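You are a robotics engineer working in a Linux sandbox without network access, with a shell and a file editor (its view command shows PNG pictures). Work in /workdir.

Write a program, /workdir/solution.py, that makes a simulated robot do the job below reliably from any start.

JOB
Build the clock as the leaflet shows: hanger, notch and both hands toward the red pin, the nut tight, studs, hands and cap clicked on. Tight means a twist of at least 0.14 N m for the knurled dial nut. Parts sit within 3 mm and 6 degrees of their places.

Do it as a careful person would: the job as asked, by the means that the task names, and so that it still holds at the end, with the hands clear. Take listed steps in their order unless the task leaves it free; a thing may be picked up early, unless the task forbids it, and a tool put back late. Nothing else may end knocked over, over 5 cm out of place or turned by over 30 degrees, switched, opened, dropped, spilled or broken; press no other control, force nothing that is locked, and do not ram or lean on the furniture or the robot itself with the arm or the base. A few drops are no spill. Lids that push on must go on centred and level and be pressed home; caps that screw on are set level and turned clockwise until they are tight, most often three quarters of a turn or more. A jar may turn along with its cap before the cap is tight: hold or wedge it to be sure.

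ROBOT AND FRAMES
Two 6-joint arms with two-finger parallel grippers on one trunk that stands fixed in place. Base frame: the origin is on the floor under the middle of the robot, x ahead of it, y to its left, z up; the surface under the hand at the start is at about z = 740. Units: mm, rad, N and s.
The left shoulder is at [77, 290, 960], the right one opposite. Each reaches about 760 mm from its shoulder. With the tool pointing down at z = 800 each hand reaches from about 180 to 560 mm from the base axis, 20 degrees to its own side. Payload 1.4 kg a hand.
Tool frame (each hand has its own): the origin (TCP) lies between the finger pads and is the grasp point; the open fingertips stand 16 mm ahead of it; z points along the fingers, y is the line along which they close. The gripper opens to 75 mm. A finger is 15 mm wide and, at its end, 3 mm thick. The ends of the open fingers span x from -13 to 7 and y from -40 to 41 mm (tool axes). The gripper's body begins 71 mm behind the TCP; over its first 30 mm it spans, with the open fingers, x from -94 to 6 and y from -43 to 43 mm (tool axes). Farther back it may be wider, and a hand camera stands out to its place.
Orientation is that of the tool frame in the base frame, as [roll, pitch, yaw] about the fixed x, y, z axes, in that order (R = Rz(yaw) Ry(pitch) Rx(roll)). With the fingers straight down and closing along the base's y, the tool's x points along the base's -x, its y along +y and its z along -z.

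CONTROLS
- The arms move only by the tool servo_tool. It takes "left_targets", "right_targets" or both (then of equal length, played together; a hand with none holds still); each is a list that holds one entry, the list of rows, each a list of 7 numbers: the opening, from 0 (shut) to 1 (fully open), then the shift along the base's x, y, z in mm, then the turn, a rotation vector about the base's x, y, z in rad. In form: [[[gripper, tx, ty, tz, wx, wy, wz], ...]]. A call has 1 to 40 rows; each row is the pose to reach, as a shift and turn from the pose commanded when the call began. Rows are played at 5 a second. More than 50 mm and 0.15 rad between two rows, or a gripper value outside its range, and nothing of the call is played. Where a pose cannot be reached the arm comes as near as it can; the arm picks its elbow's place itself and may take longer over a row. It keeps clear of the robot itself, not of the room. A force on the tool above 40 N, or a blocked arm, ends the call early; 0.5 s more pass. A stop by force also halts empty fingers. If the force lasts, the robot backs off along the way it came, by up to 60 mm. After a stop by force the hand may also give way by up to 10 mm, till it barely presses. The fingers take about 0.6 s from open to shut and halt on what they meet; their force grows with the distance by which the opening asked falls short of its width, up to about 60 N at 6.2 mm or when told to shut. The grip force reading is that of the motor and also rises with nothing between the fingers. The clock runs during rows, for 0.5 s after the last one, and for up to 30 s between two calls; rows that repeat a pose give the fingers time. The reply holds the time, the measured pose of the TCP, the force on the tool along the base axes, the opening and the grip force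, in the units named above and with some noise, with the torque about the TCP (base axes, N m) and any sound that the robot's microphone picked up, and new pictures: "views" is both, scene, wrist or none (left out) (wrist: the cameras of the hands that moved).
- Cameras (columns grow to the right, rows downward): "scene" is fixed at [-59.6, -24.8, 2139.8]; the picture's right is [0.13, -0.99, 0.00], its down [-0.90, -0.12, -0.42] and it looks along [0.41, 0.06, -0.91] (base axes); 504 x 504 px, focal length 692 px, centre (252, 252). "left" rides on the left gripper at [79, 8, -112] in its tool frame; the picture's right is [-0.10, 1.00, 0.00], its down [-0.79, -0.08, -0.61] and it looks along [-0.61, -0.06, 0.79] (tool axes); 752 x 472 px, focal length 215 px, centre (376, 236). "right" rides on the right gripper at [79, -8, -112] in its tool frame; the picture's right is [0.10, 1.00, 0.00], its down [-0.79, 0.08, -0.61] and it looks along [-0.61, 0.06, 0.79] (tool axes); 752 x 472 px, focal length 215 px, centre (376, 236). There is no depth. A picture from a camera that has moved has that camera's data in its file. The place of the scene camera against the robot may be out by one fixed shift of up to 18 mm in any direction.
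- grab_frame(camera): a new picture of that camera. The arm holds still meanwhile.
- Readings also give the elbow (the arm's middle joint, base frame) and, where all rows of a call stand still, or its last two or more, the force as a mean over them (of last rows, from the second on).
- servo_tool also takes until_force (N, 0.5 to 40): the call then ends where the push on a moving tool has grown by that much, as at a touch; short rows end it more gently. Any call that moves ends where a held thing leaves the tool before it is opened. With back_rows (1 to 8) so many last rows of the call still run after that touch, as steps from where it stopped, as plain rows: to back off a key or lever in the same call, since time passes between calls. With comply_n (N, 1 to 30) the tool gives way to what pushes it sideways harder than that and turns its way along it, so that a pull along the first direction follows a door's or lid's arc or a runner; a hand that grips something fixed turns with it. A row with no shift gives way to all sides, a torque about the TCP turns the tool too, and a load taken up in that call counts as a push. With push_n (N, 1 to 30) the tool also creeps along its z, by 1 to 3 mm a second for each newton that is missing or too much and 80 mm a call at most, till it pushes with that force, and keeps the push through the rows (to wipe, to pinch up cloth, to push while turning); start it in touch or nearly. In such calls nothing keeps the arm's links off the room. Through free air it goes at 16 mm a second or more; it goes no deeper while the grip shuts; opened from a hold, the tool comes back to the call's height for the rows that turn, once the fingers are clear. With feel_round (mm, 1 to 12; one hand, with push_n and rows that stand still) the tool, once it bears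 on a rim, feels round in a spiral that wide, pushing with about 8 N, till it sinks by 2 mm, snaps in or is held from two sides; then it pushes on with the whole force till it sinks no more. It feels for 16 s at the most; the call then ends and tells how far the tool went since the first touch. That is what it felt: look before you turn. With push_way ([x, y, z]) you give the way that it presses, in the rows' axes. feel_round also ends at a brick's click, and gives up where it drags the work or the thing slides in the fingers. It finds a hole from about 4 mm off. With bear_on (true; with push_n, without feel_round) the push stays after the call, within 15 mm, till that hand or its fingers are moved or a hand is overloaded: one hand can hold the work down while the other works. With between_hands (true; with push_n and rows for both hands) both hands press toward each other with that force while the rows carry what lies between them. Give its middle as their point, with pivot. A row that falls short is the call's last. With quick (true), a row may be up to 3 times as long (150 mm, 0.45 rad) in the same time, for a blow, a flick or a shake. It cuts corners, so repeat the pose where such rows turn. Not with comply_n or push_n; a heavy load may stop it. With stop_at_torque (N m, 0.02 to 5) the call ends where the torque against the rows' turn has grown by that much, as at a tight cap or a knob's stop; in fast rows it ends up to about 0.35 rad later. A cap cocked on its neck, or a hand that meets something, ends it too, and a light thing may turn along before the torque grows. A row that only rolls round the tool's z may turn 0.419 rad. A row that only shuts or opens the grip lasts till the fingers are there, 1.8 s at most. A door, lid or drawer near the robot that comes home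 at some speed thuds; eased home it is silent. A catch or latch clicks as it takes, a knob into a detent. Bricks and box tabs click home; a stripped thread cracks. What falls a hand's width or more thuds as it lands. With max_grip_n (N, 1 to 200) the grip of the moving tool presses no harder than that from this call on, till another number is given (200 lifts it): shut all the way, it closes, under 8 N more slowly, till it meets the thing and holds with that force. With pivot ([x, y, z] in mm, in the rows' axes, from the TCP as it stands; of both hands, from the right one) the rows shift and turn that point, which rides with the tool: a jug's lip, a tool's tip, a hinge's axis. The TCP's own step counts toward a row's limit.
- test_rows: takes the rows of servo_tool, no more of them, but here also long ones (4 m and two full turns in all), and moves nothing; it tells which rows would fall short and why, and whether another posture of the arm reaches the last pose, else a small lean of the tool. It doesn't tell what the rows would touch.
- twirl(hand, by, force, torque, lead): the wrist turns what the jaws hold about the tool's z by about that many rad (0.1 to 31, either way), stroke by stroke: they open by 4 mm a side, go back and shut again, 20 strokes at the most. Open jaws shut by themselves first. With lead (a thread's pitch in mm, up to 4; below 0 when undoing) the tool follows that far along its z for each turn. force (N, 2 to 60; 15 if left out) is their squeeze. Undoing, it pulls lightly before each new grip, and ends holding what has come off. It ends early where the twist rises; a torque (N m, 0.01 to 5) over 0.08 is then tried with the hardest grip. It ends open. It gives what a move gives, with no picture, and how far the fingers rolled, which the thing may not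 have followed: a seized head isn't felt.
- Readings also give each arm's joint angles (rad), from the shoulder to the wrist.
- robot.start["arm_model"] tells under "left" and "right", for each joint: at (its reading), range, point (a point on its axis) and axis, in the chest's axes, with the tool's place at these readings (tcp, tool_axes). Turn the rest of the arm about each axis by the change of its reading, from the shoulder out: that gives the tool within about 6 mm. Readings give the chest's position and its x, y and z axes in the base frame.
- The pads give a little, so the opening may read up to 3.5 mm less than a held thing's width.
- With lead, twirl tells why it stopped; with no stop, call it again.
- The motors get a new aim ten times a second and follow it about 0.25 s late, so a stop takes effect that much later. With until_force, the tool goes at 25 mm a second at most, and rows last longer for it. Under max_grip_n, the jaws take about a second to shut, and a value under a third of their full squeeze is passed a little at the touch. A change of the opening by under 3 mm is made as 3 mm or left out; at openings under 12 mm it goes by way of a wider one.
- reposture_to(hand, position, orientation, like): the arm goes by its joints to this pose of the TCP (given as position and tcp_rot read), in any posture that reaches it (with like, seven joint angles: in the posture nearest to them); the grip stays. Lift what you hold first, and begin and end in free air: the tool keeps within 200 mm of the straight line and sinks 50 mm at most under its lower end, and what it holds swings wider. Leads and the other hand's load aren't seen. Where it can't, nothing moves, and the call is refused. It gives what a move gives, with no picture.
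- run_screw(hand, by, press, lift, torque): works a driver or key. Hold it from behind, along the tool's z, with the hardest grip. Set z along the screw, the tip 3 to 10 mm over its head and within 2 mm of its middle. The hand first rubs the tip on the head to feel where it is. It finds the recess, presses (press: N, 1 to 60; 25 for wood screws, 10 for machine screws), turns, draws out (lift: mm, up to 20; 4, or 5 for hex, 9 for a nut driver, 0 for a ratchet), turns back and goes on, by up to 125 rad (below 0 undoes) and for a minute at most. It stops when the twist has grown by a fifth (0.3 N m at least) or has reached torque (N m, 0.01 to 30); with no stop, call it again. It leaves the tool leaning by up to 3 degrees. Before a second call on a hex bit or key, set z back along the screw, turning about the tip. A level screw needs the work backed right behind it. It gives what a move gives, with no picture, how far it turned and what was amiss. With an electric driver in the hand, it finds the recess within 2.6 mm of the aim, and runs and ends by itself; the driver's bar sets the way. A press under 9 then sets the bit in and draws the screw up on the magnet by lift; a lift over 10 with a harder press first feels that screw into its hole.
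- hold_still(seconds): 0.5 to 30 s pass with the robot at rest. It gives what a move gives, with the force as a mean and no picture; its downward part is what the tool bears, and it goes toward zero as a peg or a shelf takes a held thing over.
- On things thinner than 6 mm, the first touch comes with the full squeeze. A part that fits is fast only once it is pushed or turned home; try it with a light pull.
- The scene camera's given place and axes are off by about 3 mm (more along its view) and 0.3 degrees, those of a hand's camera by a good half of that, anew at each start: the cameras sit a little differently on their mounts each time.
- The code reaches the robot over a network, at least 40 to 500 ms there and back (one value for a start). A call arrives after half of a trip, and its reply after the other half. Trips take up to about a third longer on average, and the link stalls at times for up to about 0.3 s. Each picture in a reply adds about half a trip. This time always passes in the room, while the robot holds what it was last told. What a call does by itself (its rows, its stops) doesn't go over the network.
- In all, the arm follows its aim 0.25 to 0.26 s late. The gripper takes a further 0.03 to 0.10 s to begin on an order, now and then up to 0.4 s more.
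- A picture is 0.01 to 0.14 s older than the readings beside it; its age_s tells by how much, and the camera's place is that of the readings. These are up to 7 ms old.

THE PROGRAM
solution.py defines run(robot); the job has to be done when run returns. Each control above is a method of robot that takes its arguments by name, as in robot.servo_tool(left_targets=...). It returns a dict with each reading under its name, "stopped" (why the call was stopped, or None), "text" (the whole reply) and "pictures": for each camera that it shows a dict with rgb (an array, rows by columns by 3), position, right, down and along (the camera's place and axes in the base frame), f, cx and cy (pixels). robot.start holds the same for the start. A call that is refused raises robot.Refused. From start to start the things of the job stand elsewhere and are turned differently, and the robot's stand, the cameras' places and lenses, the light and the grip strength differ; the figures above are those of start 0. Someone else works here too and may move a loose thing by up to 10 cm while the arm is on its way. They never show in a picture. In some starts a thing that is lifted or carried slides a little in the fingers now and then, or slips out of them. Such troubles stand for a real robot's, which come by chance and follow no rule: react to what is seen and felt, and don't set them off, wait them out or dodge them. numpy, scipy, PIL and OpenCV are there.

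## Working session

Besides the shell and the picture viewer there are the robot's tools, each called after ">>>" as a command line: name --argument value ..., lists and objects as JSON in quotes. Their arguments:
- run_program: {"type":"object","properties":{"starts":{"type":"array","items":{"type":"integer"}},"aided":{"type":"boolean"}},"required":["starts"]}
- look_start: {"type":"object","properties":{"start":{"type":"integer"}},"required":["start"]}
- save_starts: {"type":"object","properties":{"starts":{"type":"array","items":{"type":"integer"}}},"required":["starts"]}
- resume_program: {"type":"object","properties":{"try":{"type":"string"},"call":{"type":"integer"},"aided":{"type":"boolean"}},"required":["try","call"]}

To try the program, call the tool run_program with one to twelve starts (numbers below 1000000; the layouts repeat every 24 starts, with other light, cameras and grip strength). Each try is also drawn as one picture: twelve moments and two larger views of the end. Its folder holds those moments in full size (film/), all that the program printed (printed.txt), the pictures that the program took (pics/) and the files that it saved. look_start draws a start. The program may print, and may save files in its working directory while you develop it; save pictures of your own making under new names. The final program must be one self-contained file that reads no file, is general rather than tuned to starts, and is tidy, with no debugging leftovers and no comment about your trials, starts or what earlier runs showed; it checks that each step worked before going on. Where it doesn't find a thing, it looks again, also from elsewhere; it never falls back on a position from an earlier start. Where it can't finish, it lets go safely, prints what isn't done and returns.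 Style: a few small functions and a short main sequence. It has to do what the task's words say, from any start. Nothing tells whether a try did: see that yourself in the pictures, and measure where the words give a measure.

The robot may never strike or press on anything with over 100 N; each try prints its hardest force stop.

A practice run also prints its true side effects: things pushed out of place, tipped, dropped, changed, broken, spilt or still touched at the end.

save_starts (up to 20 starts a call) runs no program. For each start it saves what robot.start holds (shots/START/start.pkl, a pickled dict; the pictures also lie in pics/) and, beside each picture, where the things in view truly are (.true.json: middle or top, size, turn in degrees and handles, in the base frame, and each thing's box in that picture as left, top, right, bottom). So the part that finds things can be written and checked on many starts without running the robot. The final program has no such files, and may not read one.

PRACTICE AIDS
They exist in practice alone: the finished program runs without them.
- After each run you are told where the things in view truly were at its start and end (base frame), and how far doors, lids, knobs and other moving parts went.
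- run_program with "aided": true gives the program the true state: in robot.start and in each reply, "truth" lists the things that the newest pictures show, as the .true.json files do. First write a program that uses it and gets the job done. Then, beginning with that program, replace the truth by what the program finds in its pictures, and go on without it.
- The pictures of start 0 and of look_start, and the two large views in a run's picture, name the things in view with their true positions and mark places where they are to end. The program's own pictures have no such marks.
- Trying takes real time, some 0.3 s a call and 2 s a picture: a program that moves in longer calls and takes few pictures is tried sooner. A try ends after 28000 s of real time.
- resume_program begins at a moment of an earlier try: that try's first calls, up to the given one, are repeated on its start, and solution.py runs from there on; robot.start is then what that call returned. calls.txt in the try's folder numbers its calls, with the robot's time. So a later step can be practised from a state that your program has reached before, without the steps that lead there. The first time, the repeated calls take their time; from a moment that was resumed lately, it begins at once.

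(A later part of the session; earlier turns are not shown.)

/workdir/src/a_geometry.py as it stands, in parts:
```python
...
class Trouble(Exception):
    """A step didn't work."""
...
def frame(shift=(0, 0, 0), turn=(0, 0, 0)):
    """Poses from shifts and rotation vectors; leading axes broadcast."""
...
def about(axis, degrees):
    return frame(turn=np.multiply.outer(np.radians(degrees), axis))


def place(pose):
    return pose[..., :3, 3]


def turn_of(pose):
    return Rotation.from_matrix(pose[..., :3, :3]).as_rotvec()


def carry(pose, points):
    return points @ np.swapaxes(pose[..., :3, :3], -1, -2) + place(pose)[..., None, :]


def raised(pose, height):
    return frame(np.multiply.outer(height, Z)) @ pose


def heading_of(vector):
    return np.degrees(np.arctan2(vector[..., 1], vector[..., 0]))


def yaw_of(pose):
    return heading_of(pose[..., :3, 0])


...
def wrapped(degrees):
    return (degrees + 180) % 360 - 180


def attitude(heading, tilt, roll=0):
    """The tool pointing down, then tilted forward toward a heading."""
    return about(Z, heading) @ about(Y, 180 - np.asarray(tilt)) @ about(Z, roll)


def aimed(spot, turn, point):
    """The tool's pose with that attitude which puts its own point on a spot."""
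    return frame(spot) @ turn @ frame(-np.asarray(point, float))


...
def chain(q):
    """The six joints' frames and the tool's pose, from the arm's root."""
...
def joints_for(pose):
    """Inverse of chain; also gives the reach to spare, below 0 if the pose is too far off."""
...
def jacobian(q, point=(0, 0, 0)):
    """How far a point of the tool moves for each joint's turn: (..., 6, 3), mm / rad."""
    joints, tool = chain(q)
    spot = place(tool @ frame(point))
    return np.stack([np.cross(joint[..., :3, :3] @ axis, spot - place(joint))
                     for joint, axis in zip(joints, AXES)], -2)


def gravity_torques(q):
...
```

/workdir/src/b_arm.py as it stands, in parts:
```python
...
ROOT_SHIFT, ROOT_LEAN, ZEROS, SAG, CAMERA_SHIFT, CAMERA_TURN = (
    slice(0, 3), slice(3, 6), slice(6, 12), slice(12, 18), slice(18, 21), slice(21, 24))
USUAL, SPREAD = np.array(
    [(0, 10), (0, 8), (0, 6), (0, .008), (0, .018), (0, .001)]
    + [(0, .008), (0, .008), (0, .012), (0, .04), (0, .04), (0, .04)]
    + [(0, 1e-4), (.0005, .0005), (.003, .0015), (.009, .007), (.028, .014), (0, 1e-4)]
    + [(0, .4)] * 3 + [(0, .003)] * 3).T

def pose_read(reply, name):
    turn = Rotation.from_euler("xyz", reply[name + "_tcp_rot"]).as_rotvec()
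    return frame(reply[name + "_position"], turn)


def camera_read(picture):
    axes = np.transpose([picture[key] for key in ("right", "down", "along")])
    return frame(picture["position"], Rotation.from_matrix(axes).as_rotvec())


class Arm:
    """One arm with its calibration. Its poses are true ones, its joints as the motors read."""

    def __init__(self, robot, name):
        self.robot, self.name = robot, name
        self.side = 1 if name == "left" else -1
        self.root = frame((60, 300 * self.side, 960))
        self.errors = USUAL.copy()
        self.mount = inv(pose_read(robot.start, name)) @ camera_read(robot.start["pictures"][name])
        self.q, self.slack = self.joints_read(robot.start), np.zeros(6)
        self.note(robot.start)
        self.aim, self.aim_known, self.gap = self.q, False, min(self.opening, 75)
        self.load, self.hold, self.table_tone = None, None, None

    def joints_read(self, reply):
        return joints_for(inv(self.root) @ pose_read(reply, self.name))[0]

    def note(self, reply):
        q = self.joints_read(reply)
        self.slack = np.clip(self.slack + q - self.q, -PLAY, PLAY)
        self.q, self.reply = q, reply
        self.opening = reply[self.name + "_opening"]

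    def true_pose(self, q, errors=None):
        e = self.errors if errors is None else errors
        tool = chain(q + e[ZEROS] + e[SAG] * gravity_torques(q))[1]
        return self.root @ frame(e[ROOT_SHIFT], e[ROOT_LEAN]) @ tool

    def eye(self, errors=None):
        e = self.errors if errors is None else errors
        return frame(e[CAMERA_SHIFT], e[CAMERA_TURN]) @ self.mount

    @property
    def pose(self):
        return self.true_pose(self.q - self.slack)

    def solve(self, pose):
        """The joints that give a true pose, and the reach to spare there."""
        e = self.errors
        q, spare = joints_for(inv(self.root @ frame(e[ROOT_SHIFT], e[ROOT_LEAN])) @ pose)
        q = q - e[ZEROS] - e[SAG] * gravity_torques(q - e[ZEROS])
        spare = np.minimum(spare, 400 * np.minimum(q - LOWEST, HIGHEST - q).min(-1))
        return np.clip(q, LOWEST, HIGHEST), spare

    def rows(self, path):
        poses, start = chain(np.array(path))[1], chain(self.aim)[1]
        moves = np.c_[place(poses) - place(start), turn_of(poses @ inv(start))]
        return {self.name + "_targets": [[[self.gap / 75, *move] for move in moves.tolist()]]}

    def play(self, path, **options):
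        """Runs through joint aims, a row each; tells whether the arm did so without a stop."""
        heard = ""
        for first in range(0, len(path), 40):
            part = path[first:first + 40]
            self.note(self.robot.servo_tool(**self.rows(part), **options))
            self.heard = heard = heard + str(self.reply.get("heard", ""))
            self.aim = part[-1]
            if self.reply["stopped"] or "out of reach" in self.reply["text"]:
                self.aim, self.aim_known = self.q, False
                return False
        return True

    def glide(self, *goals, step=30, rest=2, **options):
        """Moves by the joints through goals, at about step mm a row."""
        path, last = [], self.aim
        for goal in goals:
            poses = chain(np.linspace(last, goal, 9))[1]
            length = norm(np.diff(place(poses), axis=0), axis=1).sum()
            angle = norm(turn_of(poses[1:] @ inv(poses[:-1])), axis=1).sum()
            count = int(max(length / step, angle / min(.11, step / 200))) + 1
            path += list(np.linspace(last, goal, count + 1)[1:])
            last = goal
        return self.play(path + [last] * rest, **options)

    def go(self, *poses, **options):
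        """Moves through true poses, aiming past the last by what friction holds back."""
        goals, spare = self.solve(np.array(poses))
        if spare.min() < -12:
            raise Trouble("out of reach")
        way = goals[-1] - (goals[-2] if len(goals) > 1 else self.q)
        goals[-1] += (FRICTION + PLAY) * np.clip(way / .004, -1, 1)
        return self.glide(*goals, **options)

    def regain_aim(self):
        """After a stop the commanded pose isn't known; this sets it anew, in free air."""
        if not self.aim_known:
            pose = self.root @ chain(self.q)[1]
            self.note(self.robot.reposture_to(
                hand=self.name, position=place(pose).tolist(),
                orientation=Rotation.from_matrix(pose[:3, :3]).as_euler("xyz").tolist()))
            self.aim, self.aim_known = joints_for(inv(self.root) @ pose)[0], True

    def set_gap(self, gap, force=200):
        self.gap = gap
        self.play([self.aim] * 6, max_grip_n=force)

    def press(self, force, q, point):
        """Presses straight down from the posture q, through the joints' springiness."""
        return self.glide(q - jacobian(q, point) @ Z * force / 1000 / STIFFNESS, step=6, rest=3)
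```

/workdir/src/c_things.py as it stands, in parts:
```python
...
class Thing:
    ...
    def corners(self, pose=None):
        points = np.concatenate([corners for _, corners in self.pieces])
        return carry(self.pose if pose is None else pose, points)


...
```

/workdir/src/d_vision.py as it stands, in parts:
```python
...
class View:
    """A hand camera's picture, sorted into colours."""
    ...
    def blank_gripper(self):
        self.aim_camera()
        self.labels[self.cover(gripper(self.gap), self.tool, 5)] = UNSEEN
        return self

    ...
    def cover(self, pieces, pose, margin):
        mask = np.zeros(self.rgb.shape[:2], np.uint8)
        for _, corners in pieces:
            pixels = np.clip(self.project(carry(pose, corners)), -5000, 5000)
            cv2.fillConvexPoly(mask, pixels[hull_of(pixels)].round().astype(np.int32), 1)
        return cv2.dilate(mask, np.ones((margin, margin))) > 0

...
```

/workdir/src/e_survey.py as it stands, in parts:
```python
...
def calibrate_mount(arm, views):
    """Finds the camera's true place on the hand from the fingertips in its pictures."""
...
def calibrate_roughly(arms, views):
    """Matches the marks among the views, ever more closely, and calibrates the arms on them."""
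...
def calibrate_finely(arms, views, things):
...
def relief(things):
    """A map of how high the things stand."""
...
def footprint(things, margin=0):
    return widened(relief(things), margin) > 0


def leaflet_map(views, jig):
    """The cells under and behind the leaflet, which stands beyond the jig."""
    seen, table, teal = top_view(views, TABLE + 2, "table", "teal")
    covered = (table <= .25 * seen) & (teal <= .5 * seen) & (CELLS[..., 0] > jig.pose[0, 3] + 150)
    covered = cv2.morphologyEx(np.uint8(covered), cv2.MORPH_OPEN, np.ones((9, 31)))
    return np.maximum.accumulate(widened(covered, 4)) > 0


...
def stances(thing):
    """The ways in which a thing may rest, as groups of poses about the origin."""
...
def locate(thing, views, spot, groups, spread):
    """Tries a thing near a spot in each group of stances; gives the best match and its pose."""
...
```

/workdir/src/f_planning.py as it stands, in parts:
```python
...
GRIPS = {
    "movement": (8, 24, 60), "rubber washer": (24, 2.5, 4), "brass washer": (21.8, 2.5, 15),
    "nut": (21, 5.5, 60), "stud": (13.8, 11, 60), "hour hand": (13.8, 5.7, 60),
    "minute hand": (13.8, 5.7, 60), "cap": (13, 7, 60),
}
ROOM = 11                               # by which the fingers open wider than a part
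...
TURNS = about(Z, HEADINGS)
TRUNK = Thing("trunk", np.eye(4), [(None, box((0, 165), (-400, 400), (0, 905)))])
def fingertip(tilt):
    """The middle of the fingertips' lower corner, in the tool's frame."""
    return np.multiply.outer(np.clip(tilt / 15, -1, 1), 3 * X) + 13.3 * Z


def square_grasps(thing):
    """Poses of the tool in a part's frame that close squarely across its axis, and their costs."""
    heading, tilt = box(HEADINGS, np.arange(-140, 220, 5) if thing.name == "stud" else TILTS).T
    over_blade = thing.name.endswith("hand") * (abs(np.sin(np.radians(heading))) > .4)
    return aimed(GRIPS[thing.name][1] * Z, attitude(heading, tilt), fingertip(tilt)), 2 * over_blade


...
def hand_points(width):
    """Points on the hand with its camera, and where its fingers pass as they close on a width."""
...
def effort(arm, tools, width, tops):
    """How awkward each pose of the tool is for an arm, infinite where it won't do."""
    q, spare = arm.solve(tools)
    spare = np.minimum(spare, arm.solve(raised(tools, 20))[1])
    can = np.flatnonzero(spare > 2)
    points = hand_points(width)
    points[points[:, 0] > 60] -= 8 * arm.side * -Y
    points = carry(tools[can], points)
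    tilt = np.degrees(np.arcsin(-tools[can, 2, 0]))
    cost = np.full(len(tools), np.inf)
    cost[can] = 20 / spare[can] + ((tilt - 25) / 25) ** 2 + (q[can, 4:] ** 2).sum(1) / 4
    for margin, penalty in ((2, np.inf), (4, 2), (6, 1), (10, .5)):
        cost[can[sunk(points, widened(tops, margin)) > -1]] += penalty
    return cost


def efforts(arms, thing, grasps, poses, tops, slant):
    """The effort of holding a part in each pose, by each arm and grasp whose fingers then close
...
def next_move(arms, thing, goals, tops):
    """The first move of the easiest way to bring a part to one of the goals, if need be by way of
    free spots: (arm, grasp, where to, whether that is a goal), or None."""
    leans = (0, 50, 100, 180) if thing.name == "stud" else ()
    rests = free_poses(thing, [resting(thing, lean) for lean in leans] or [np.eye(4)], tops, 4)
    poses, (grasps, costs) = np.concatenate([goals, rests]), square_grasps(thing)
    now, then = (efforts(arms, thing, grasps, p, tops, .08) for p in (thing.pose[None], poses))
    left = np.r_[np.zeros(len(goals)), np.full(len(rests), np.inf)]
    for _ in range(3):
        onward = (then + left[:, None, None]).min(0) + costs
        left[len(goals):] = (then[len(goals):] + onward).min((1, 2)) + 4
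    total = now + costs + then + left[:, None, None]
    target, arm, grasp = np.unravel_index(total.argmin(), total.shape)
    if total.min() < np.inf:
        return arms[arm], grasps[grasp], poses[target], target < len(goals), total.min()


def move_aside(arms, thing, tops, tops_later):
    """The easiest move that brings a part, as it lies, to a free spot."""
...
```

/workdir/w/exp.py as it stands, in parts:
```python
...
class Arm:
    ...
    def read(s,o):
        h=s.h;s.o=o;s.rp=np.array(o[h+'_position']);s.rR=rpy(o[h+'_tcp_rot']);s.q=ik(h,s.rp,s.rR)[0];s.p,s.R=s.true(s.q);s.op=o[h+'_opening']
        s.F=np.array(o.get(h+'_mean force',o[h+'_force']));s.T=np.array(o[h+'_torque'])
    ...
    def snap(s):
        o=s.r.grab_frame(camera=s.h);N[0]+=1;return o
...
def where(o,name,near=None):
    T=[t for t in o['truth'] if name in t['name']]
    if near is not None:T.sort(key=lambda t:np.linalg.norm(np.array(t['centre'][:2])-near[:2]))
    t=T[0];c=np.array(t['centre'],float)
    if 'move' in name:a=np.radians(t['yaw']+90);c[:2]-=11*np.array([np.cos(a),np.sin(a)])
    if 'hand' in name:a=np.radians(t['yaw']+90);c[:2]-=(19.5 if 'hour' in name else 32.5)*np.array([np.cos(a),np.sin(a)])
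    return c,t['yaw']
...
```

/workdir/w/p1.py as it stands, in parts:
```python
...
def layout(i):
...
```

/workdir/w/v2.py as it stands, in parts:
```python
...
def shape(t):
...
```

```bash
cd /workdir; python - <<'E'
p='src/b_arm.py';s=open(p).read()
a=s.index('class Arm:')
s=s[:a]+'''class Arm:
    """One arm with its calibration. Its poses are true ones, its joints as the motors read.
    It is steered by the pose of what it holds, or is about to take: hold, in the tool's frame."""

    def __init__(self, robot, name):
        self.robot, self.name = robot, name
        self.side = 1 if name == "left" else -1
        self.root = frame((60, 300 * self.side, 960))
        self.errors, self.table_tone = USUAL.copy(), None
        self.mount = inv(pose_read(robot.start, name)) @ camera_read(robot.start["pictures"][name])
        self.q = self.joints_read(robot.start)
        self.slack = self.lead = self.droop = np.zeros(6)
        self.note(robot.start)
        self.aim, self.aim_known, self.gap = self.q, False, min(self.opening, 75)
        self.hold, self.load, self.parked = np.eye(4), None, False

    def joints_read(self, reply):
        return joints_for(inv(self.root) @ pose_read(reply, self.name))[0]

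    def note(self, reply):
        q = self.joints_read(reply)
        self.slack = np.clip(self.slack + q - self.q, -PLAY, PLAY)
        self.q, self.reply = q, reply
        self.opening = reply[self.name + "_opening"]

    def true_pose(self, q, errors=None):
        e = self.errors if errors is None else errors
        tool = chain(q + e[ZEROS] + e[SAG] * gravity_torques(q))[1]
        return self.root @ frame(e[ROOT_SHIFT], e[ROOT_LEAN]) @ tool

    def eye(self, errors=None):
        e = self.errors if errors is None else errors
        return frame(e[CAMERA_SHIFT], e[CAMERA_TURN]) @ self.mount

    @property
    def tool(self):
        return self.true_pose(self.q - self.slack)

    @property
    def held(self):
        return self.tool @ self.hold

    def solve(self, tool):
        """The joints that come nearest to a pose of the tool, and the reach to spare there."""
        e = self.errors
        q, spare = joints_for(inv(self.root @ frame(e[ROOT_SHIFT], e[ROOT_LEAN])) @ tool)
        q = q - e[ZEROS] - e[SAG] * gravity_torques(q - e[ZEROS])
        spare = np.minimum(spare, 400 * np.minimum(q - LOWEST, HIGHEST - q).min(-1))
        return np.clip(q, LOWEST, HIGHEST), spare

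    def posture(self, pose):
        return self.solve(pose @ inv(self.hold))[0]

    def play(self, path, **options):
        """Runs through aims for the joints, a row each."""
        self.heard, self.parked = "", False
        for first in range(0, len(path), 40):
            part = np.array(path[first:first + 40])
            poses, start = chain(part)[1], chain(self.aim)[1]
            moves = np.c_[place(poses) - place(start), turn_of(poses @ inv(start))].tolist()
            rows = [[self.gap / 75, *move] for move in moves]
            self.note(self.robot.servo_tool(**{self.name + "_targets": [rows]}, **options))
            self.heard += str(self.reply.get("heard", ""))
            self.aim = part[-1]
            if self.reply["stopped"] or "out of reach" in self.reply["text"]:
                self.aim, self.aim_known = self.q, False
                raise Trouble(f"the {self.name} arm stopped: {self.reply['stopped'] or 'out of reach'}")

    def glide(self, *aims, step=30, rest=2):
        """Moves by the joints through aims, at about step mm a row."""
        path, last = [], self.aim
        for aim in aims:
            poses = chain(np.linspace(last, aim, 9))[1]
            length = norm(np.diff(place(poses), axis=0), axis=1).sum()
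            angle = norm(turn_of(poses[1:] @ inv(poses[:-1])), axis=1).sum()
            count = int(max(length / step, angle / min(.11, step / 100))) + 1
            path += list(np.linspace(last, aim, count + 1)[1:])
            last = aim
        self.play(path + [last] * rest)

    def move(self, *postures, **options):
        """Moves through postures, aiming ahead by what friction and load hold back."""
        aims, last = [], self.aim - self.lead - self.droop
        for posture in postures:
            self.lead = np.clip(self.lead + 3 * (posture - last), -FRICTION - PLAY, FRICTION + PLAY)
            aims.append(posture + self.lead + self.droop)
            last = posture
        self.glide(*aims, **options)

    def column(self, tool):
        """Postures straight up from a pose of the tool to where nothing is in the way."""
        return self.solve(raised(tool, np.linspace(0, max(CLEAR + 25 - tool[2, 3], 0), 6)))[0]

    def rise(self):
        """Goes straight up into free air; there an aim that was lost by a stop is set anew."""
        if self.tool[2, 3] < CLEAR + 15:
            self.move(*self.column(self.tool)[1:], step=15, rest=0 if self.aim_known else 2)
        if not self.aim_known:
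            pose = self.root @ chain(np.clip(self.q, LOWEST, HIGHEST))[1]
            self.note(self.robot.reposture_to(
                hand=self.name, position=place(pose).tolist(),
                orientation=Rotation.from_matrix(pose[:3, :3]).as_euler("xyz").tolist()))
            self.aim, self.aim_known = joints_for(inv(self.root) @ pose)[0], True

    def travel(self, pose):
        """Goes up, across and down to a pose."""
        self.rise()
        tool = pose @ inv(self.hold)
        down = self.column(tool)[::-1] if tool[2, 3] < CLEAR + 15 else self.solve(tool[None])[0]
        across = np.linspace(self.aim, down[0], 7)[1:-1]
        tools = self.true_pose(across)
        lowest = carry(tools, HAND if self.load is None else np.r_[HAND, self.load.corners(self.hold)])
        across[:, 1] -= np.maximum(CLEAR - 15 - lowest[..., 2].min(1), 0) / 400
        self.move(*across, *down, rest=3)

    def sink(self, pose, nudge=0, give=5):
        """Comes down on a pose, till it is there or held up; gives the height that is left."""
        left = height = self.held[2, 3] - pose[2, 3]
        while left > .7 and left - height < give:
            height -= np.clip(.75 * left, 1, 5)
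            self.move(self.posture(raised(pose, height)) + nudge, step=2.5)
            left = self.held[2, 3] - pose[2, 3]
        return left

    def press(self, force, q):
        """Presses straight down from the posture q, through the joints' springiness."""
        self.glide(q - jacobian(q, place(self.hold)) @ Z * force / 1000 / STIFFNESS, step=6, rest=3)

    def set_gap(self, gap, force=200):
        self.gap = gap
        self.play([self.aim] * 6, max_grip_n=force)
'''
s=s.replace('''def pose_read(''','''CLEAR = 860                             # a height above everything on the table but the leaflet
HAND = np.r_[box((-94, 6), (-44, 44), (-64,)), box((0,), (-40, 40), (16,)), box((95,), (0,), (-112, -96))]


def pose_read(''',1).replace('''.T


CLEAR''','''.T
CLEAR''')
open(p,'w').write(s)

p='src/f_planning.py';s=open(p).read()
s=s.replace("    points[points[:, 0] > 60] -= 8 * arm.side * -Y\n","    points[points[:, 0] > 60, 1] += 8 * arm.side\n")
s=s.replace(", total.min()\n","\n").replace("target < len(goals)\n","target < len(goals)\n")
open(p,'w').write(s)
E
cat > src/g_bench.py <<'E'


# ------------------------------------------------------------------- the bench

PARTS = ("movement", "minute hand", "hour hand", "rubber washer", "nut", "brass washer", "cap") + ("stud",) * 4
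CUP_TOP = TABLE + 52

# Poses to look from: bearing, distance from the arm's root, height, heading off the bearing, tilt
# and roll. They are given for the left arm and mirrored for the right one.
PARK = (50, 300, 970, 0, 0, 0)
LOOKS = ((45, 330, 960, 0, 5, 0), (30, 450, 920, -10, 20, 30), (20, 320, 940, -25, 30, -10),
         (0, 485, 900, 15, 13, -15), (-5, 540, 890, -10, 42, 50), (-10, 400, 875, 50, 30, -5),
         (-10, 300, 875, 0, -12, -50), (-20, 460, 965, 0, 22, 10), (-30, 455, 880, 75, 5, 15),
         (-35, 520, 875, -70, 30, 15), (-38, 520, 875, 0, 18, -15), (-45, 400, 875, 25, 40, -45),
         (-55, 340, 890, 15, 0, 55), (-58, 440, 960, -15, 15, 0))


def outlook(arm, look):
    bearing, distance, height, heading, tilt, roll = look
    spot = place(arm.root @ about(Z, arm.side * bearing) @ frame(distance * X))
    return frame((*spot[:2], height)) @ attitude(arm.side * (bearing + heading), tilt, arm.side * roll)


class Bench:
    """The arms and what they know of the things before them."""

    def __init__(self, robot):
        self.robot, self.arms = robot, [Arm(robot, "left"), Arm(robot, "right")]
        self.jig, self.dial, self.cup, self.rack, self.rail = (
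            Thing(name) for name in ("jig", "dial", "cup", "rack", "rail"))
        self.loose, self.built = [Thing(name) for name in PARTS], []
        self.leaflet = np.zeros(MAP_SIZE, bool)

    def things(self, *but):
        every = [self.jig, self.dial, self.cup, self.rack, self.rail] + self.loose + self.built
        return [thing for thing in every if thing.pose is not None and thing not in but]

    def tops(self, things):
        return np.maximum(relief(things + [TRUNK]), np.float32(np.where(self.leaflet, 2000, TABLE - 4)))

    def other(self, arm):
        return self.arms[arm is self.arms[0]]

    def park(self, arm):
        if not arm.parked:
            arm.rise()
            arm.hold, arm.gap = np.eye(4), 40
            arm.travel(outlook(arm, PARK))
            arm.parked = True

    def picture(self, arm):
        return View(arm, self.robot.grab_frame(camera=arm.name)["pictures"][arm.name])

    def look(self, arm):
        return self.picture(arm).blank_gripper()

    def picture_from(self, arm, tool, gap):
        self.park(self.other(arm))
        arm.rise()
        arm.hold, arm.gap = np.eye(4), gap
        arm.travel(tool)
        return self.picture(arm)

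    def survey(self):
        """Looks the table over with both hands, calibrates the arms and finds the things."""
        views = []
        for arm in self.arms:
            View(arm, self.robot.start["pictures"][arm.name])
            own = [self.picture_from(arm, outlook(arm, look), 30 if k % 5 == 2 else 75)
                   for k, look in enumerate(LOOKS)]
            calibrate_mount(arm, own)
            views += [view.blank_gripper() for view in own]
        calibrate_roughly(self.arms, views)
        for _ in range(2):
            for thing in self.things():
                thing.pose = None
            for thing in [self.jig, self.dial, self.rack, self.rail] + self.loose:
                if self.find(thing, views, .35) and thing is self.jig:
                    self.leaflet = leaflet_map(views, self.jig)
            calibrate_finely(self.arms, views, self.things())
        for thing in (self.jig, self.dial):
            if thing.pose is None:
                self.search(thing)
        self.cup.pose = raised(self.dial.pose, TABLE - CUP_TOP)

    def find(self, thing, views, least):
        others = [other for other in self.things(thing, self.dial)
                  if (thing.name, other.name) != ("stud", "nut")]
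        rest = CUP_TOP if thing is self.dial else TABLE
        return find(thing, views, self.leaflet | footprint(others), rest, least)

    def search(self, thing):
        """Looks for a thing from one place after another, beginning where it was last."""
        tour = [(arm, outlook(arm, look)) for arm in self.arms for look in LOOKS]
        tour.sort(key=lambda stop: norm(place(stop[1] @ frame(60 * Z))[:2] - thing.last_seen[:2]))
        views = []
        for arm, tool in tour:
            views.append(self.picture_from(arm, tool, 60).blank_gripper())
            if self.find(thing, views, max(.62 - .03 * len(views), .35)):
                return
        raise Trouble(f"the {thing.name} can't be found")

    def is_still_there(self, thing, view):
        """Sets a loose thing's pose anew from a close view; tells whether it is as it was."""
        before, spot = thing.pose, thing.pose[:3, 3] * (1, 1, 0) + TABLE * Z
        match, pose = locate(thing, [view], spot, [(frame(-spot) @ before)[None]] + stances(thing), 4)
        thing.last_seen = spot
        if match < .4:
            self.find(thing, [view], .55)
            return False
        thing.pose = pose
        return norm(thing.corners() - thing.corners(before), axis=1).max() < 4
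E
cat > src/h_handling.py <<'E'


# -------------------------------------------------------------------- handling

class Moved(Trouble):
    """A thing isn't as it was when its move was planned."""


def pick(bench, arm, thing, grasp):
    """Takes a part off the table, after a last look at it."""
    width, height, squeeze = GRIPS[thing.name]
    bench.park(bench.other(arm))
    arm.rise()
    arm.hold, arm.gap = inv(grasp), width + ROOM
    arm.travel(raised(thing.pose, 30))
    if not bench.is_still_there(thing, bench.look(arm)):
        raise Moved(f"the {thing.name} has moved")
    arm.move(*arm.posture(raised(thing.pose, np.array([20, 7]))), step=8)
    if arm.sink(raised(thing.pose, -3 * (height < 3))) > 5:
        raise Trouble(f"the fingers don't get down to the {thing.name}")
    arm.set_gap(0, squeeze)
    if not -5.5 < arm.opening - width < 6:
        arm.set_gap(width + ROOM)
        raise Trouble(f"the fingers missed the {thing.name}")
    arm.hold = inv(arm.tool) @ thing.pose
    arm.hold = frame(-place(arm.hold @ frame(height * Z)) * Y) @ arm.hold
    arm.load, arm.taken = thing, (arm.held, arm.hold, arm.opening)


def bring(arm, pose):
    """Carries the load to a pose and makes sure that it is still there."""
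    arm.travel(pose)
    if arm.opening < arm.taken[2] / 2:
        raise Trouble(f"the {arm.load.name} has slipped out")


def let_go(arm, pose):
    """Opens the fingers on the load, which stays in that pose."""
    arm.set_gap(GRIPS[arm.load.name][0] + ROOM)
    arm.load.pose, arm.load = pose, None


def put_down(arm, pose):
    bring(arm, raised(pose, 14))
    arm.sink(raised(pose, -4), give=3)
    let_go(arm, frame((place(arm.held) - place(pose)) * (1, 1, 0)) @ pose)


def recover(bench):
    """Puts back what the arms hold, notes what they have lost, and raises them."""
    for arm in bench.arms:
        if arm.load is not None and arm.opening < arm.taken[2] / 2:
            arm.load.last_seen, arm.load.pose, arm.load = place(arm.held), None, None
            arm.droop = np.zeros(6)
        arm.rise()
    for arm in bench.arms:
        if arm.load is not None:
            bench.park(bench.other(arm))
            pose, arm.hold, _ = arm.taken
            put_down(arm, pose)
            arm.rise()


def set_aside(bench, thing, tops_later):
    """Moves a part, or else a neighbour that is in its way, to a free spot; tells if it could."""
    around = sorted((norm(place(other.pose) - place(thing.pose)), k)
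                    for k, other in enumerate(bench.loose) if other.pose is not None)
    for part in [bench.loose[k] for distance, k in around if distance < 50]:
        tops = bench.tops(bench.things(part))
        move = move_aside(bench.arms, part, tops, np.maximum(tops, tops_later))
        if move:
            arm, grasp, spot, _ = move
            pick(bench, arm, part, grasp)
            put_down(arm, spot)
            return True
    return False


def fetch(bench, thing, seats):
    """Takes a part so that it can go to one of its seats; gives the arm and that seat."""
    for _ in range(12):
        if thing.pose is None:
            bench.search(thing)
        tops = bench.tops(bench.things(thing))
        move = next_move(bench.arms, thing, seats, tops)
        try:
            if move:
                arm, grasp, target, is_seat = move
                pick(bench, arm, thing, grasp)
                if is_seat:
                    return arm, target
                put_down(arm, target)
            elif not set_aside(bench, thing, tops):
                break
        except Moved:
            continue
    raise Trouble(f"there is no way to take the {thing.name}")


def as_seen(thing, view):
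    """A fixed thing's pose as one view has it, which goes best with that posture of the arm."""
    seen = Thing(thing.name, thing.pose)
    return seen.pose if fit(seen, [view], (3, 3, 1, 0, 0, .02)) > .3 else thing.pose


def line_up(bench, arm, base, seat, entry):
    """Brings the load over its seat on a base; sees how it sits in the fingers, and gives the
    seat as it is seen from there."""
    bring(arm, raised(seat, entry + 14))
    view, load = bench.look(arm), Thing(arm.load.name, arm.held)
    if fit(load, [view], (2, 2, 2, 0, 0, .1)) > .35:
        if norm(place(load.pose) - place(arm.held)) > 3:
            raise Trouble(f"the {load.name} has slid in the fingers")
        arm.hold = inv(arm.tool) @ load.pose
    view.labels[view.cover(load.pieces, load.pose, 5)] = UNSEEN
    return as_seen(base, view) @ inv(base.pose) @ seat


def landings(arm, seat, entry, capture):
    """Lowers the load onto its seat time after time, each time where the hole most likely is;
    yields the height at which it is held up."""
    offsets = np.moveaxis(np.indices((41, 41)), 0, -1) / 4 - 5
    chance = np.exp(-norm(offsets, axis=-1) ** 2 / 6)
    steer = np.zeros((6, 2))
    steer[3:5] = inv(jacobian(arm.q, place(arm.hold))[3:5, :2].T)
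    wanted, shift, level = np.zeros(2), np.zeros(2), entry
    arm.move(arm.posture(raised(seat, entry + 10)), step=5)
    for _ in range(24):
        arm.move(arm.posture(raised(seat, level + 5)) + steer @ shift, step=3)
        level = arm.sink(seat, steer @ shift)
        landed = (place(arm.held) - place(seat))[:2]
        yield level
        arm.move(arm.posture(raised(seat, level + 8)) + steer @ shift, step=5, rest=0)
        chance *= 1 - .8 * np.exp(-(norm(offsets - landed, axis=-1) / capture) ** 4)
        best = offsets.reshape(-1, 2)[cv2.GaussianBlur(chance, (0, 0), 2.5).argmax()]
        shift, wanted = np.clip(shift + best - wanted + (wanted - landed) / 2, -8, 8), best
    raise Trouble(f"the {arm.load.name} doesn't find its seat")


def slide_on(arm, seat, entry, deep):
    """Threads the load on the shaft till it is no more than deep above its seat."""
    next(level for level in landings(arm, seat, entry, 1) if level < deep)


def snap_on(arm, seat, entry, capture):
    """Finds the load's hole or pin and pushes it home, till it is heard to snap."""
    deep = 4
    for level in landings(arm, raised(seat, -4), entry + 4, capture):
        if level - 4 < deep:
            q, aim, snapped = arm.q, arm.aim, "snap" in arm.heard
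            for force in (20, 26):
                if not snapped:
                    arm.press(force, q)
                    snapped = "snap" in arm.heard
            arm.glide(q if snapped else aim, step=10)
            if snapped:
                return
            deep = level - 4 - 1.3
E
cat > src/i_steps.py <<'E'


# ------------------------------------------------------------------- the steps

SHAFT_TOP = TABLE + 88.5
# The height of each part's underside over the dial's, and how near it must come to go on.
SEATS = {"brass washer": (6, 1), "nut": (7.5, 1), "stud": (1, 1.3), "hour hand": (19, 1),
         "minute hand": (27, .8), "cap": (35.5, 1)}


def part_named(bench, name):
    """A loose part of that kind; one that has been found, if there is one."""
    return min((part for part in bench.loose if part.name == name), key=lambda part: part.pose is None)


def built_in(bench, arm, seat):
    part = arm.load
    let_go(arm, seat)
    bench.loose.remove(part)
    bench.built.append(part)


def clear_round_jig(bench):
    """Moves the parts that lie on others, or couldn't be taken once the dial is on the jig."""
    later = Thing("dial", raised(bench.jig.pose, 49))
    for part in [part for part in bench.loose if part.pose is not None] * 2:
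        tops = bench.tops(bench.things(part, bench.dial) + [later])
        if part.pose is not None and (part.corners()[:, 2].min() > TABLE + 4
                                      or not move_aside(bench.arms, part, tops, tops)):
            set_aside(bench, part, tops)


def seat_movement(bench):
    """Sets the movement into its pocket, one corner first."""
    movement, seat = part_named(bench, "movement"), raised(bench.jig.pose, 30)
    arm, _ = fetch(bench, movement, seat[None])
    seat = line_up(bench, arm, bench.jig, seat, 12)
    corner = np.sign(place(inv(seat) @ arm.root)) * (1, 1, 0)
    for twist in (0, 1.2, -1.2, 2.4, -2.4):
        for shift, height, lean in ((-2.5, 14, 7), (-2.5, 0, 7), (3.5, 0, 7), (3.5, -1, 3), (3.5, -4, 0), (0, -4, 0)):
            tipped = about(np.cross(Z, corner) / norm(corner), lean)
            arm.move(arm.posture(seat @ about(Z, twist) @ frame((28 + shift) * corner + height * Z)
                                 @ tipped @ frame(-28 * corner)), step=2.5)
        if arm.held[2, 3] < seat[2, 3] + 2.5:
            return built_in(bench, arm, raised(bench.jig.pose, 30))
        arm.move(arm.posture(raised(seat, 20)), step=6)
    raise Trouble("the movement doesn't go into its pocket")


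def put_on_rubber_washer(bench):
    seat = raised(bench.jig.pose, 50)
    arm, seat = fetch(bench, part_named(bench, "rubber washer"), seat @ TURNS)
    entry = SHAFT_TOP - seat[2, 3]
    slide_on(arm, line_up(bench, arm, bench.jig, seat, entry), entry, 12)
    built_in(bench, arm, raised(seat, -4))


def dial_grasp(bench, seat):
    """The arm, the tool's pose that takes the dial's rim from above, and the level hold after."""
    flat, pitched = (attitude(np.arange(0, 360, 3), 90 - pitch, 90) for pitch in (0, 27))
    rims = -69 * flat[:, :3, 2]
    holds = inv(aimed(rims + 3 * Z, flat, 16 * Z))
    tools = bench.dial.pose @ aimed(rims - 1.5 * Z, pitched, 16 * Z)
    spare = [np.minimum(arm.solve(tools)[1], arm.solve(raised(seat, 9) @ inv(holds))[1]) for arm in bench.arms]
    arm, best = np.unravel_index(np.argmax(spare), np.shape(spare))
    return bench.arms[arm], tools[best], holds[best]


def take_dial(bench, arm, tool, hold):
    bench.park(bench.other(arm))
    arm.rise()
    arm.hold, arm.gap = np.eye(4), 33
    arm.travel(tool @ frame(-40 * Z))
    arm.move(*arm.posture(tool @ frame(np.outer((-25, -10, 0), Z))), step=6)
    arm.set_gap(0, 15)
    arm.move(*arm.posture(raised(tool, np.array([15, 40, 70, 120]))), step=6)
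    arm.set_gap(0)
    arm.load, arm.taken, arm.hold = bench.dial, (tool, np.eye(4), 5.5), hold
    if arm.opening < 3:
        raise Trouble("the fingers missed the dial")


def mount_dial(bench):
    """One arm carries the dial to the shaft while the other one watches."""
    seat = raised(bench.jig.pose, 49)
    arm, tool, hold = dial_grasp(bench, seat)
    take_dial(bench, arm, tool, hold)
    watcher = bench.other(arm)
    watcher.hold, watcher.gap = np.eye(4), 0
    watcher.travel(frame(place(seat) + (-60, 130 * watcher.side, 160)) @ attitude(-15 * watcher.side, 20))
    view = bench.look(watcher)
    shaft = as_seen(bench.built[0], view)
    seat = frame(place(shaft) + 19 * Z) @ about(Z, yaw_of(as_seen(bench.jig, view)))
    goal = raised(seat, 9) @ about(hold[0, :3] * np.sign(hold[1, 2]), 0)
    entry = SHAFT_TOP - goal[2, 3]
    bring(arm, raised(goal, entry + 45))
    for height in (25, 14):
        seen = Thing("dial", arm.held)
        if fit(seen, [bench.look(watcher)], (10, 10, 10, .1, .1, .1), (12, 8, 5, 3, 2)) < .35:
            raise Trouble("the dial isn't seen in the hand")
        arm.hold = inv(arm.tool) @ seen.pose
        for above in (height + 5, height):
            arm.droop = arm.aim - arm.lead - arm.q + arm.slack
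            arm.move(arm.posture(raised(goal, entry + above)), step=4)
    slide_on(arm, goal, entry, 3.5)
    arm.set_gap(14)
    arm.load, arm.droop = None, np.zeros(6)
    away = raised(arm.tool, 4) @ frame(np.outer((-15, -30, -45), Z))
    arm.move(*raised(away, 0) and arm.solve(away)[0], step=5)
E
echo
```

```text
(no output)
```

```bash
cd /workdir; cat > solution.py <<'E'
import pickle
for f in('a_geometry','b_arm'):exec(open(f'/workdir/src/{f}.py').read())
def run(robot):
    A=[Arm(robot,h) for h in('left','right')];rng=np.random.default_rng(0);L=[]
    for a in A:a.aim_known=False;a.rise()
    for a in A:a.travel(frame((400,a.side*200,900))@attitude(-a.side*30,30))
    while len(L)<400:
        c=np.array([rng.choice([520,570]),rng.uniform(-100,100),800]);Q=[]
        for a in A:
            p=c+[*rng.uniform(-66,66,2),rng.choice([0,0,30])];T=aimed(p,attitude(-a.side*rng.uniform(-10,100),rng.uniform(20,55)),(3,0,13.3));q,s=a.solve(T)
            if s>3:Q.append(q)
        if len(Q)<2:continue
        d=norm(place(A[0].true_pose(Q[0]))-place(A[1].true_pose(Q[1])))
        if d>135 or d<45:continue
        k={}
        for a,q in zip(A,Q):
            P,S=chain(q)[1],chain(a.aim)[1];k[a.name+'_targets']=[[[.3,*(place(P)-place(S)),*turn_of(P@inv(S))]]]
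        L.append((Q,robot.test_rows(**k)['text']))
    pickle.dump(L,open('pairs.pkl','wb'));print(sum('every row is in reach' in t for _,t in L));print(list({t for _,t in L})[:4])
E
```

```text
(no output)
```

>>> run_program --starts '[0]' --aided true

```text
start 0: the program ran to its end; ended at 154 s after 404 calls; force stops 0; side effects: none; picture: runs/044_start0/film.png
truly, at the start (base frame, mm): clock movement middle [321.0, 99.0, 769.0], turned 75.0 degrees; poured dial middle [575.0, 285.0, 795.0], turned -125.0 degrees; rubber washer middle [388.0, -110.0, 741.0], turned 148.0 degrees; brass washer middle [513.0, -109.0, 741.0], turned 163.0 degrees; knurled dial nut middle [369.0, -5.0, 744.0], turned 168.0 degrees; hour stud middle [484.0, -323.0, 747.0], turned 104.0 degrees; hour stud middle [671.0, -122.0, 747.0], turned 149.0 degrees; hour stud middle [386.0, -160.0, 747.0], turned 162.0 degrees; hour stud middle [412.0, -64.0, 747.0], turned 130.0 degrees; short hour hand middle [497.0, 338.0, 744.0], turned -66.0 degrees; long minute hand middle [454.0, 424.0, 744.0], turned 110.0 degrees; centre cap middle [397.0, 73.0, 745.0], turned -75.0 degrees
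truly, at the end (base frame, mm): clock movement middle [321.0, 99.0, 769.0], turned 75.0 degrees; poured dial middle [575.0, 285.0, 795.0], turned -125.0 degrees; rubber washer middle [388.0, -110.0, 741.0], turned 148.0 degrees; brass washer middle [513.0, -109.0, 741.0], turned 163.0 degrees; knurled dial nut middle [369.0, -5.0, 744.0], turned 168.0 degrees; hour stud middle [484.0, -323.0, 747.0], turned 104.0 degrees; hour stud middle [671.0, -122.0, 747.0], turned 149.0 degrees; hour stud middle [386.0, -160.0, 747.0], turned 162.0 degrees; hour stud middle [412.0, -64.0, 747.0], turned 130.0 degrees; short hour hand middle [497.0, 338.0, 744.0], turned -66.0 degrees; long minute hand middle [454.0, 424.0, 744.0], turned 110.0 degrees; centre cap middle [397.0, 73.0, 745.0], turned -75.0 degrees
207
['left hand would fall short: row 1 (row 1: the arm would meet the other arm; short by 53.0 mm and 0.052 rad; another posture of the arm reaches the last pose)\nright hand would fall short: row 1 (row 1: the arm would meet the other arm; short by 84.0 mm and 0.105 rad; another posture of the arm reaches the last pose)', 'left hand would fall short: row 1 (row 1: the arm would meet the other arm; short by 35.0 mm and 0.052 rad; another posture of the arm reaches the last pose)\nright hand would fall short: row 1 (row 1: the arm would meet the other arm; short by 30.0 mm and 0.07 rad; another posture of the arm reaches the last pose)', 'right hand would fall short: row 1 (row 1: the arm would meet the other arm; short by 40.0 mm and 0.052 rad; another posture of the arm reaches the last pose)', 'left hand would fall short: row 1 (row 1: the arm would meet the other arm; short by 58.0 mm and 0.349 rad; another posture of the arm reaches the last pose)\nright hand would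 fall short: row 1 (row 1: the arm would meet the other arm; short by 98.0 mm and 0.035 rad; no clear posture reaches the last pose from here; it does with the tool turned by [0.052, 0.227, 0.122] rad about the base axes)']
```

```bash
cd /workdir; cat > w/p4.py <<'E'
for f in('a_geometry','b_arm'):exec(open(f'/workdir/src/{f}.py').read())
import pickle
from scipy.spatial.distance import cdist
from scipy.optimize import minimize
np.set_printoptions(precision=0,suppress=True,linewidth=200)
L=pickle.load(open('runs/044_start0/pairs.pkl','rb'));ok=np.array(['other arm' not in t for _,t in L]);print(ok.sum(),len(ok))
R=[frame((60,300,960)),frame((60,-300,960))]
T=np.array([[r@chain(q)[1] for r,q in zip(R,Q)] for Q,_ in L]);J=np.array([[[place(r@j) for j in chain(q)[0]] for r,q in zip(R,Q)] for Q,_ in L])
def rep(n,d):
    th=np.sort(d);e=[((d>t)!=ok).sum() for t in th];print(n,'errors',min(e),'at',th[np.argmin(e)].round(),'bad top',np.sort(d[~ok])[-8:],'ok low',np.sort(d[ok])[:5])
def dist(P,r=None):
    r=np.zeros(len(P)) if r is None else r
    return np.array([(cdist(carry(t[0],P),carry(t[1],P))-r-r[:,None]).min() for t in T])
seg=lambda a,b,n=12:np.linspace(a,b,n)
rep('tcp-wrist',dist(seg((0,0,0),(-44,0,-166))))
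rep('axis',dist(seg((0,0,10),(0,0,-166))))
rep('roll',dist(seg((-44,0,0),(-44,0,-166))))
for x in(-20,-30,-44):
  for z in(-20,-40,-60):
    for r0 in (0,10,20,30):
      P=np.r_[seg((0,0,10),(x,0,z)),seg((x,0,z),(-44,0,-166))];r=np.r_[np.linspace(0,r0,12),np.full(12,r0)];d=dist(P,r);e=min(((d>t)!=ok).sum() for t in d)
      if e<32:rep(f'{x} {z} {r0}',d)
H=np.r_[box(np.linspace(-94,6,4),np.linspace(-44,44,3),(-64,-110)),seg((0,0,16),(0,0,-64),5),seg((0,0,16),(-94,0,-52),6),[(79,0,-112),(40,0,-120)],box((-74,-14),(-30,30),(-150,-190))]
rep('cloud',dist(H));rep('cloud nocam',dist(H[H[:,0]<30]))
E
python w/p4.py
```

```text
207 400
tcp-wrist errors 127 at 61.0 bad top [100. 106. 111. 111. 114. 117. 119. 128.] ok low [ 4.  5. 15. 20. 22.]
axis errors 127 at 61.0 bad top [ 93.  94.  95.  98. 106. 113. 114. 128.] ok low [ 5.  8.  9. 11. 12.]
roll errors 171 at 60.0 bad top [ 95. 104. 106. 108. 109. 109. 111. 126.] ok low [ 7.  8.  9. 11. 11.]
cloud errors 144 at 13.0 bad top [17. 18. 18. 19. 19. 24. 25. 38.] ok low [1. 2. 2. 2. 3.]
cloud nocam errors 147 at 13.0 bad top [18. 18. 18. 19. 21. 24. 25. 38.] ok low [1. 2. 2. 2. 3.]
```

```bash
cd /workdir; python - <<'E'
s=open('w/p4.py').read()
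a=s.index("R=[frame");b=s.index("def rep")
s=s[:a]+'''R=[frame((60,300,960)),frame((60,-300,960))]
import types;st=pickle.load(open('shots/0/start.pkl','rb'));A=[Arm(types.SimpleNamespace(start=st),h) for h in('left','right')]
S=[a.root@chain(a.solve(frame((400,a.side*200,900))@attitude(-a.side*30,30))[0])[1] for a in A]
T=[];ok=[]
for Q,t in L:
  for k,h in enumerate(('left','right')):
    T.append([R[k]@chain(Q[k])[1],S[1-k]]);ok.append(not any(l.startswith(h) and 'other arm' in l for l in t.split('\\n')))
T=np.array(T);ok=np.array(ok);print(ok.sum())
'''+s[b:]
s=s.replace("e<32","e<60")
open('w/p4.py','w').write(s)
E
python w/p4.py
```

```text
207 400
443
tcp-wrist errors 281 at 176.0 bad top [334. 335. 336. 340. 343. 347. 351. 355.] ok low [ 75. 104. 113. 134. 135.]
axis errors 280 at 172.0 bad top [321. 331. 332. 333. 338. 343. 347. 349.] ok low [ 75. 106. 109. 126. 128.]
roll errors 292 at 145.0 bad top [302. 304. 304. 311. 314. 315. 323. 323.] ok low [59. 69. 85. 95. 98.]
cloud errors 279 at 115.0 bad top [226. 228. 232. 236. 248. 248. 249. 256.] ok low [13. 23. 34. 44. 45.]
cloud nocam errors 279 at 115.0 bad top [226. 228. 232. 236. 248. 248. 249. 256.] ok low [13. 23. 34. 44. 45.]
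```

```bash
cd /workdir; cat > w/p5.py <<'E'
exec(open('w/p4.py').read().split("rep('tcp-wrist'")[0])
H=np.r_[box(np.linspace(-94,6,4),np.linspace(-44,44,3),(-64,-110)),seg((0,0,16),(0,0,-64),5),seg((0,0,16),(-94,0,-52),6),[(79,0,-112),(40,0,-120)],box((-74,-14),(-30,30),(-150,-190))]
OK=ok.reshape(-1,2);print(np.unique(OK,axis=0,return_counts=True))
E_=np.array([[R[k]@chain(Q[k])[1] for k in(0,1)] for Q,_ in L])
for k in(0,1):
  ok=OK[:,k]
  for n,T in(('vs start',[[e[k],S[1-k]] for e in E_]),('vs end',E_)):rep(f'{k} {n}',dist(H))
import collections,re
print(collections.Counter(re.sub(r'[-\d.]+','#',l)[:150] for _,t in L for l in t.split('\n')).most_common(12))
d=dist(H)
for i in np.argsort(d)[:400:25]:print(d[i].round(),place(E_[i]).ravel(),OK[i],[re.findall(r'short by ([\d.]+)',L[i][1])])
E
python w/p5.py
```

```text
207 400
443
(array([[False, False],
       [False,  True],
       [ True, False],
       [ True,  True]]), array([164,  19,  10, 207]))
0 vs start errors 144 at 115.0 bad top [219. 224. 226. 228. 232. 248. 249. 256.] ok low [13. 23. 45. 50. 52.]
0 vs end errors 154 at 8.0 bad top [17. 18. 18. 19. 19. 24. 25. 38.] ok low [1. 2. 2. 2. 3.]
1 vs start errors 131 at 83.0 bad top [200. 201. 206. 212. 222. 225. 236. 248.] ok low [34. 44. 49. 57. 59.]
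1 vs end errors 149 at 8.0 bad top [17. 17. 18. 19. 19. 24. 25. 38.] ok low [1. 2. 2. 2. 3.]
[('every row is in reach', 207), ('left hand would fall short: row # (row #: the arm would meet the other arm; short by # mm and # rad; another posture of the arm reaches the last pose)', 175), ('right hand would fall short: row # (row #: the arm would meet the other arm; short by # mm and # rad; another posture of the arm reaches the last pose', 164), ('right hand would fall short: row # (row #: the arm would meet the other arm; short by # mm and # rad; no clear posture reaches the last pose from here', 10), ('left hand would fall short: row # (row #: the arm would meet the other arm; short by # mm and # rad; no clear posture reaches the last pose from here;', 8)]
1.0 [546. -42. 853. 470.  30. 821.] [ True  True] [[]]
4.0 [ 531. -145.  823.  594.  -96.  822.] [False False] [['74.0', '36.0']]
6.0 [512. -69. 822. 564. -53. 851.] [ True  True] [[]]
7.0 [625.  93. 823. 569. 105. 854.] [False False] [['61.0', '37.0']]
8.0 [560.  40. 821. 549. -18. 822.] [ True  True] [[]]
8.0 [557.  19. 822. 505.  31. 852.] [ True  True] [[]]
9.0 [606.  33. 822. 569. -18. 822.] [ True  True] [[]]
10.0 [514. -63. 820. 470. -31. 819.] [ True  True] [[]]
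11.0 [486.  49. 850. 554.  13. 852.] [False False] [['16.0', '11.0']]
11.0 [518.  85. 820. 488.  56. 822.] [False False] [['42.0', '72.0']]
12.0 [464.  37. 820. 562. -14. 822.] [ True  True] [[]]
14.0 [612.   7. 823. 583. -55. 822.] [ True  True] [[]]
15.0 [583. -56. 823. 512.  11. 819.] [False False] [['82.0', '60.0']]
16.0 [563.   2. 820. 592. -67. 822.] [ True  True] [[]]
20.0 [570.  90. 820. 547.  -3. 822.] [ True  True] [[]]
29.0 [461.  76. 817. 512. -15. 821.] [ True  True] [[]]
```

```bash
cd /workdir; cat > w/p6.py <<'E'
exec(open('w/p4.py').read().split("rep('tcp-wrist'")[0])
OK=ok.reshape(-1,2);ok=OK.all(1);E_=np.array([[R[k]@chain(Q[k])[1] for k in(0,1)] for Q,_ in L]);T=E_
import re
# where did they stop: use shortfall to get boundary configurations
J=np.array([[[place(r@j) for j in chain(q)[0]] for r,q in zip(R,Q)] for Q,_ in L])
names=dict(tip=(0,0,10),tcp=(0,0,0),f40=(0,0,-40),f70=(0,0,-70),body=(-44,0,-80),corner=(-94,0,-64),mot=(-44,0,-120),wrist=(-44,0,-166),cam=(79,0,-112))
for a in names:
  print(a.ljust(7),end='')
  for b in names:
    d=np.minimum(*[norm(place(T[:,k]@frame(names[a]))-place(T[:,1-k]@frame(names[b])),axis=1) for k in(0,1)])
    th=np.sort(d);e=[((d>t)!=ok).sum() for t in th];print('%4d@%3d/%3d'%(min(e),th[np.argmin(e)],d[ok].min()),end='')
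  print()
print('elbows',norm(J[:,0,2]-J[:,1,2],axis=1).min())
y=place(T)[:,0,1]-place(T)[:,1,1]
for lo in range(-140,140,20):m=(y>lo)&(y<lo+20);print(lo,m.sum(),ok[m].sum())
E
python w/p6.py
```

```text
207 400
443
tip     194@ 27/ 27 184@ 85/ 32 124@ 83/ 25  97@ 89/ 25 144@108/ 66 193@ 81/ 70 109@144/ 90  94@181/127  84@132/ 61
tcp     184@ 85/ 32 176@ 72/ 39 116@ 80/ 27  87@ 95/ 22 137@104/ 59 191@ 80/ 65  98@138/ 82  83@172/120  75@123/ 57
f40     124@ 83/ 25 116@ 80/ 27  92@ 87/ 26  66@ 96/  9  95@ 94/ 34 178@ 81/ 39  73@121/ 51  54@154/ 91  60@124/ 40
f70      97@ 89/ 25  87@ 95/ 22  66@ 96/  9  66@107/ 29  80@ 82/ 12 144@ 81/ 26  64@110/ 28  49@143/ 63  61@142/ 47
body    144@108/ 66 137@104/ 59  95@ 94/ 34  80@ 82/ 12 101@ 86/ 25 174@ 66/ 15  63@ 89/ 12  52@116/ 41  68@133/ 57
corner  193@ 81/ 70 191@ 80/ 65 178@ 81/ 39 144@ 81/ 26 174@ 66/ 15 193@ 12/  9 127@ 64/ 11 107@ 84/ 28 107@148/ 36
mot     109@144/ 90  98@138/ 82  73@121/ 51  64@110/ 28  63@ 89/ 12 127@ 64/ 11  62@ 99/ 33  42@107/ 20  66@162/ 75
wrist    94@181/127  83@172/120  54@154/ 91  49@143/ 63  52@116/ 41 107@ 84/ 28  42@107/ 20  47@132/ 28  73@177/ 56
cam      84@132/ 61  75@123/ 57  60@124/ 40  61@142/ 47  68@133/ 57 107@148/ 36  66@162/ 75  73@177/ 56  72@193/ 17
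elbows 275.1215075477999
-140 2 0
-120 10 2
-100 21 3
-80 35 4
-60 40 5
-40 27 6
-20 43 17
0 35 22
20 42 21
40 65 54
60 39 33
80 29 28
100 11 11
120 1 1
```

```bash
cd /workdir; mv src/i_steps.py w/i_draft.txt; cat > w/p7.py <<'E'
__name__='x';exec(open('/workdir/w/p1.py').read())
from scipy.spatial import cKDTree
A,J,D,cup,P,fx=layout(0)
H=np.r_[hand_points(0)[::3],box((-76,-44,-12),(-32,0,32),(-130,-165,-200))]
for c in((520,-150),(520,0),(570,0),(520,150),(570,150)):
  dial=Thing('dial',frame((*c,789)));tops=np.maximum(relief([dial,TRUNK]),736)
  for hole in STUD_HOLES:
    out=[]
    for k,a in enumerate(A):
      b=A[1-k];st=Thing('stud',dial.pose@frame(hole+Z));g,_=square_grasps(st);e=efforts([a],st,g,st.pose[None],tops,.08)[0,0]
      sp=box(*[np.arange(-50,51,25)]*2,(9,));sp=sp[(sp@hole/66<18)&(norm(sp[:,:2],axis=1)>30)]
      h,t=box(np.arange(-110,111,10),np.arange(15,56,5)).T;tl=(dial.pose@frame(sp)[:,None]@aimed((0,0,0),attitude(h,t),fingertip(t))).reshape(-1,4,4);eh=effort(b,tl,0,tops);tl=tl[eh<6]
      for i in np.argsort(e)[[0,8,25]]:
        if e[i]==np.inf or not len(tl):out.append('-');continue
        T=st.pose@g[i];d=cKDTree(np.r_[carry(T,H),carry(raised(T,20),H)]).query(carry(tl,H))[0].min(1)
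        out.append('%s%d/%d:%d'%(a.name[0],wrapped(heading_of(T[:3,1])-90),np.degrees(np.arcsin(-T[2,0])),d.max()))
    print(c,hole[:2].astype(int),' '.join(out))
E
python w/p7.py
```

```text
(520, -150) [66  0] - - - - - -
(520, -150) [ 0 66] - - - - - -
(520, -150) [-66   0] - - - - - -
(520, -150) [  0 -66] - - - - - -
(520, 0) [66  0] - - - - - -
(520, 0) [ 0 66] - - - - - -
(520, 0) [-66   0] - - - - - -
(520, 0) [  0 -66] - - - - - -
(570, 0) [66  0] - - - - - -
(570, 0) [ 0 66] - - - - - -
(570, 0) [-66   0] - - - - - -
(570, 0) [  0 -66] - - - - - -
(520, 150) [66  0] - - - - - -
(520, 150) [ 0 66] - - - - - -
(520, 150) [-66   0] - - - - - -
(520, 150) [  0 -66] - - - - - -
(570, 150) [66  0] - - - - - -
(570, 150) [ 0 66] - - - - - -
(570, 150) [-66   0] - - - - - -
(570, 150) [  0 -66] - - - - - -
```

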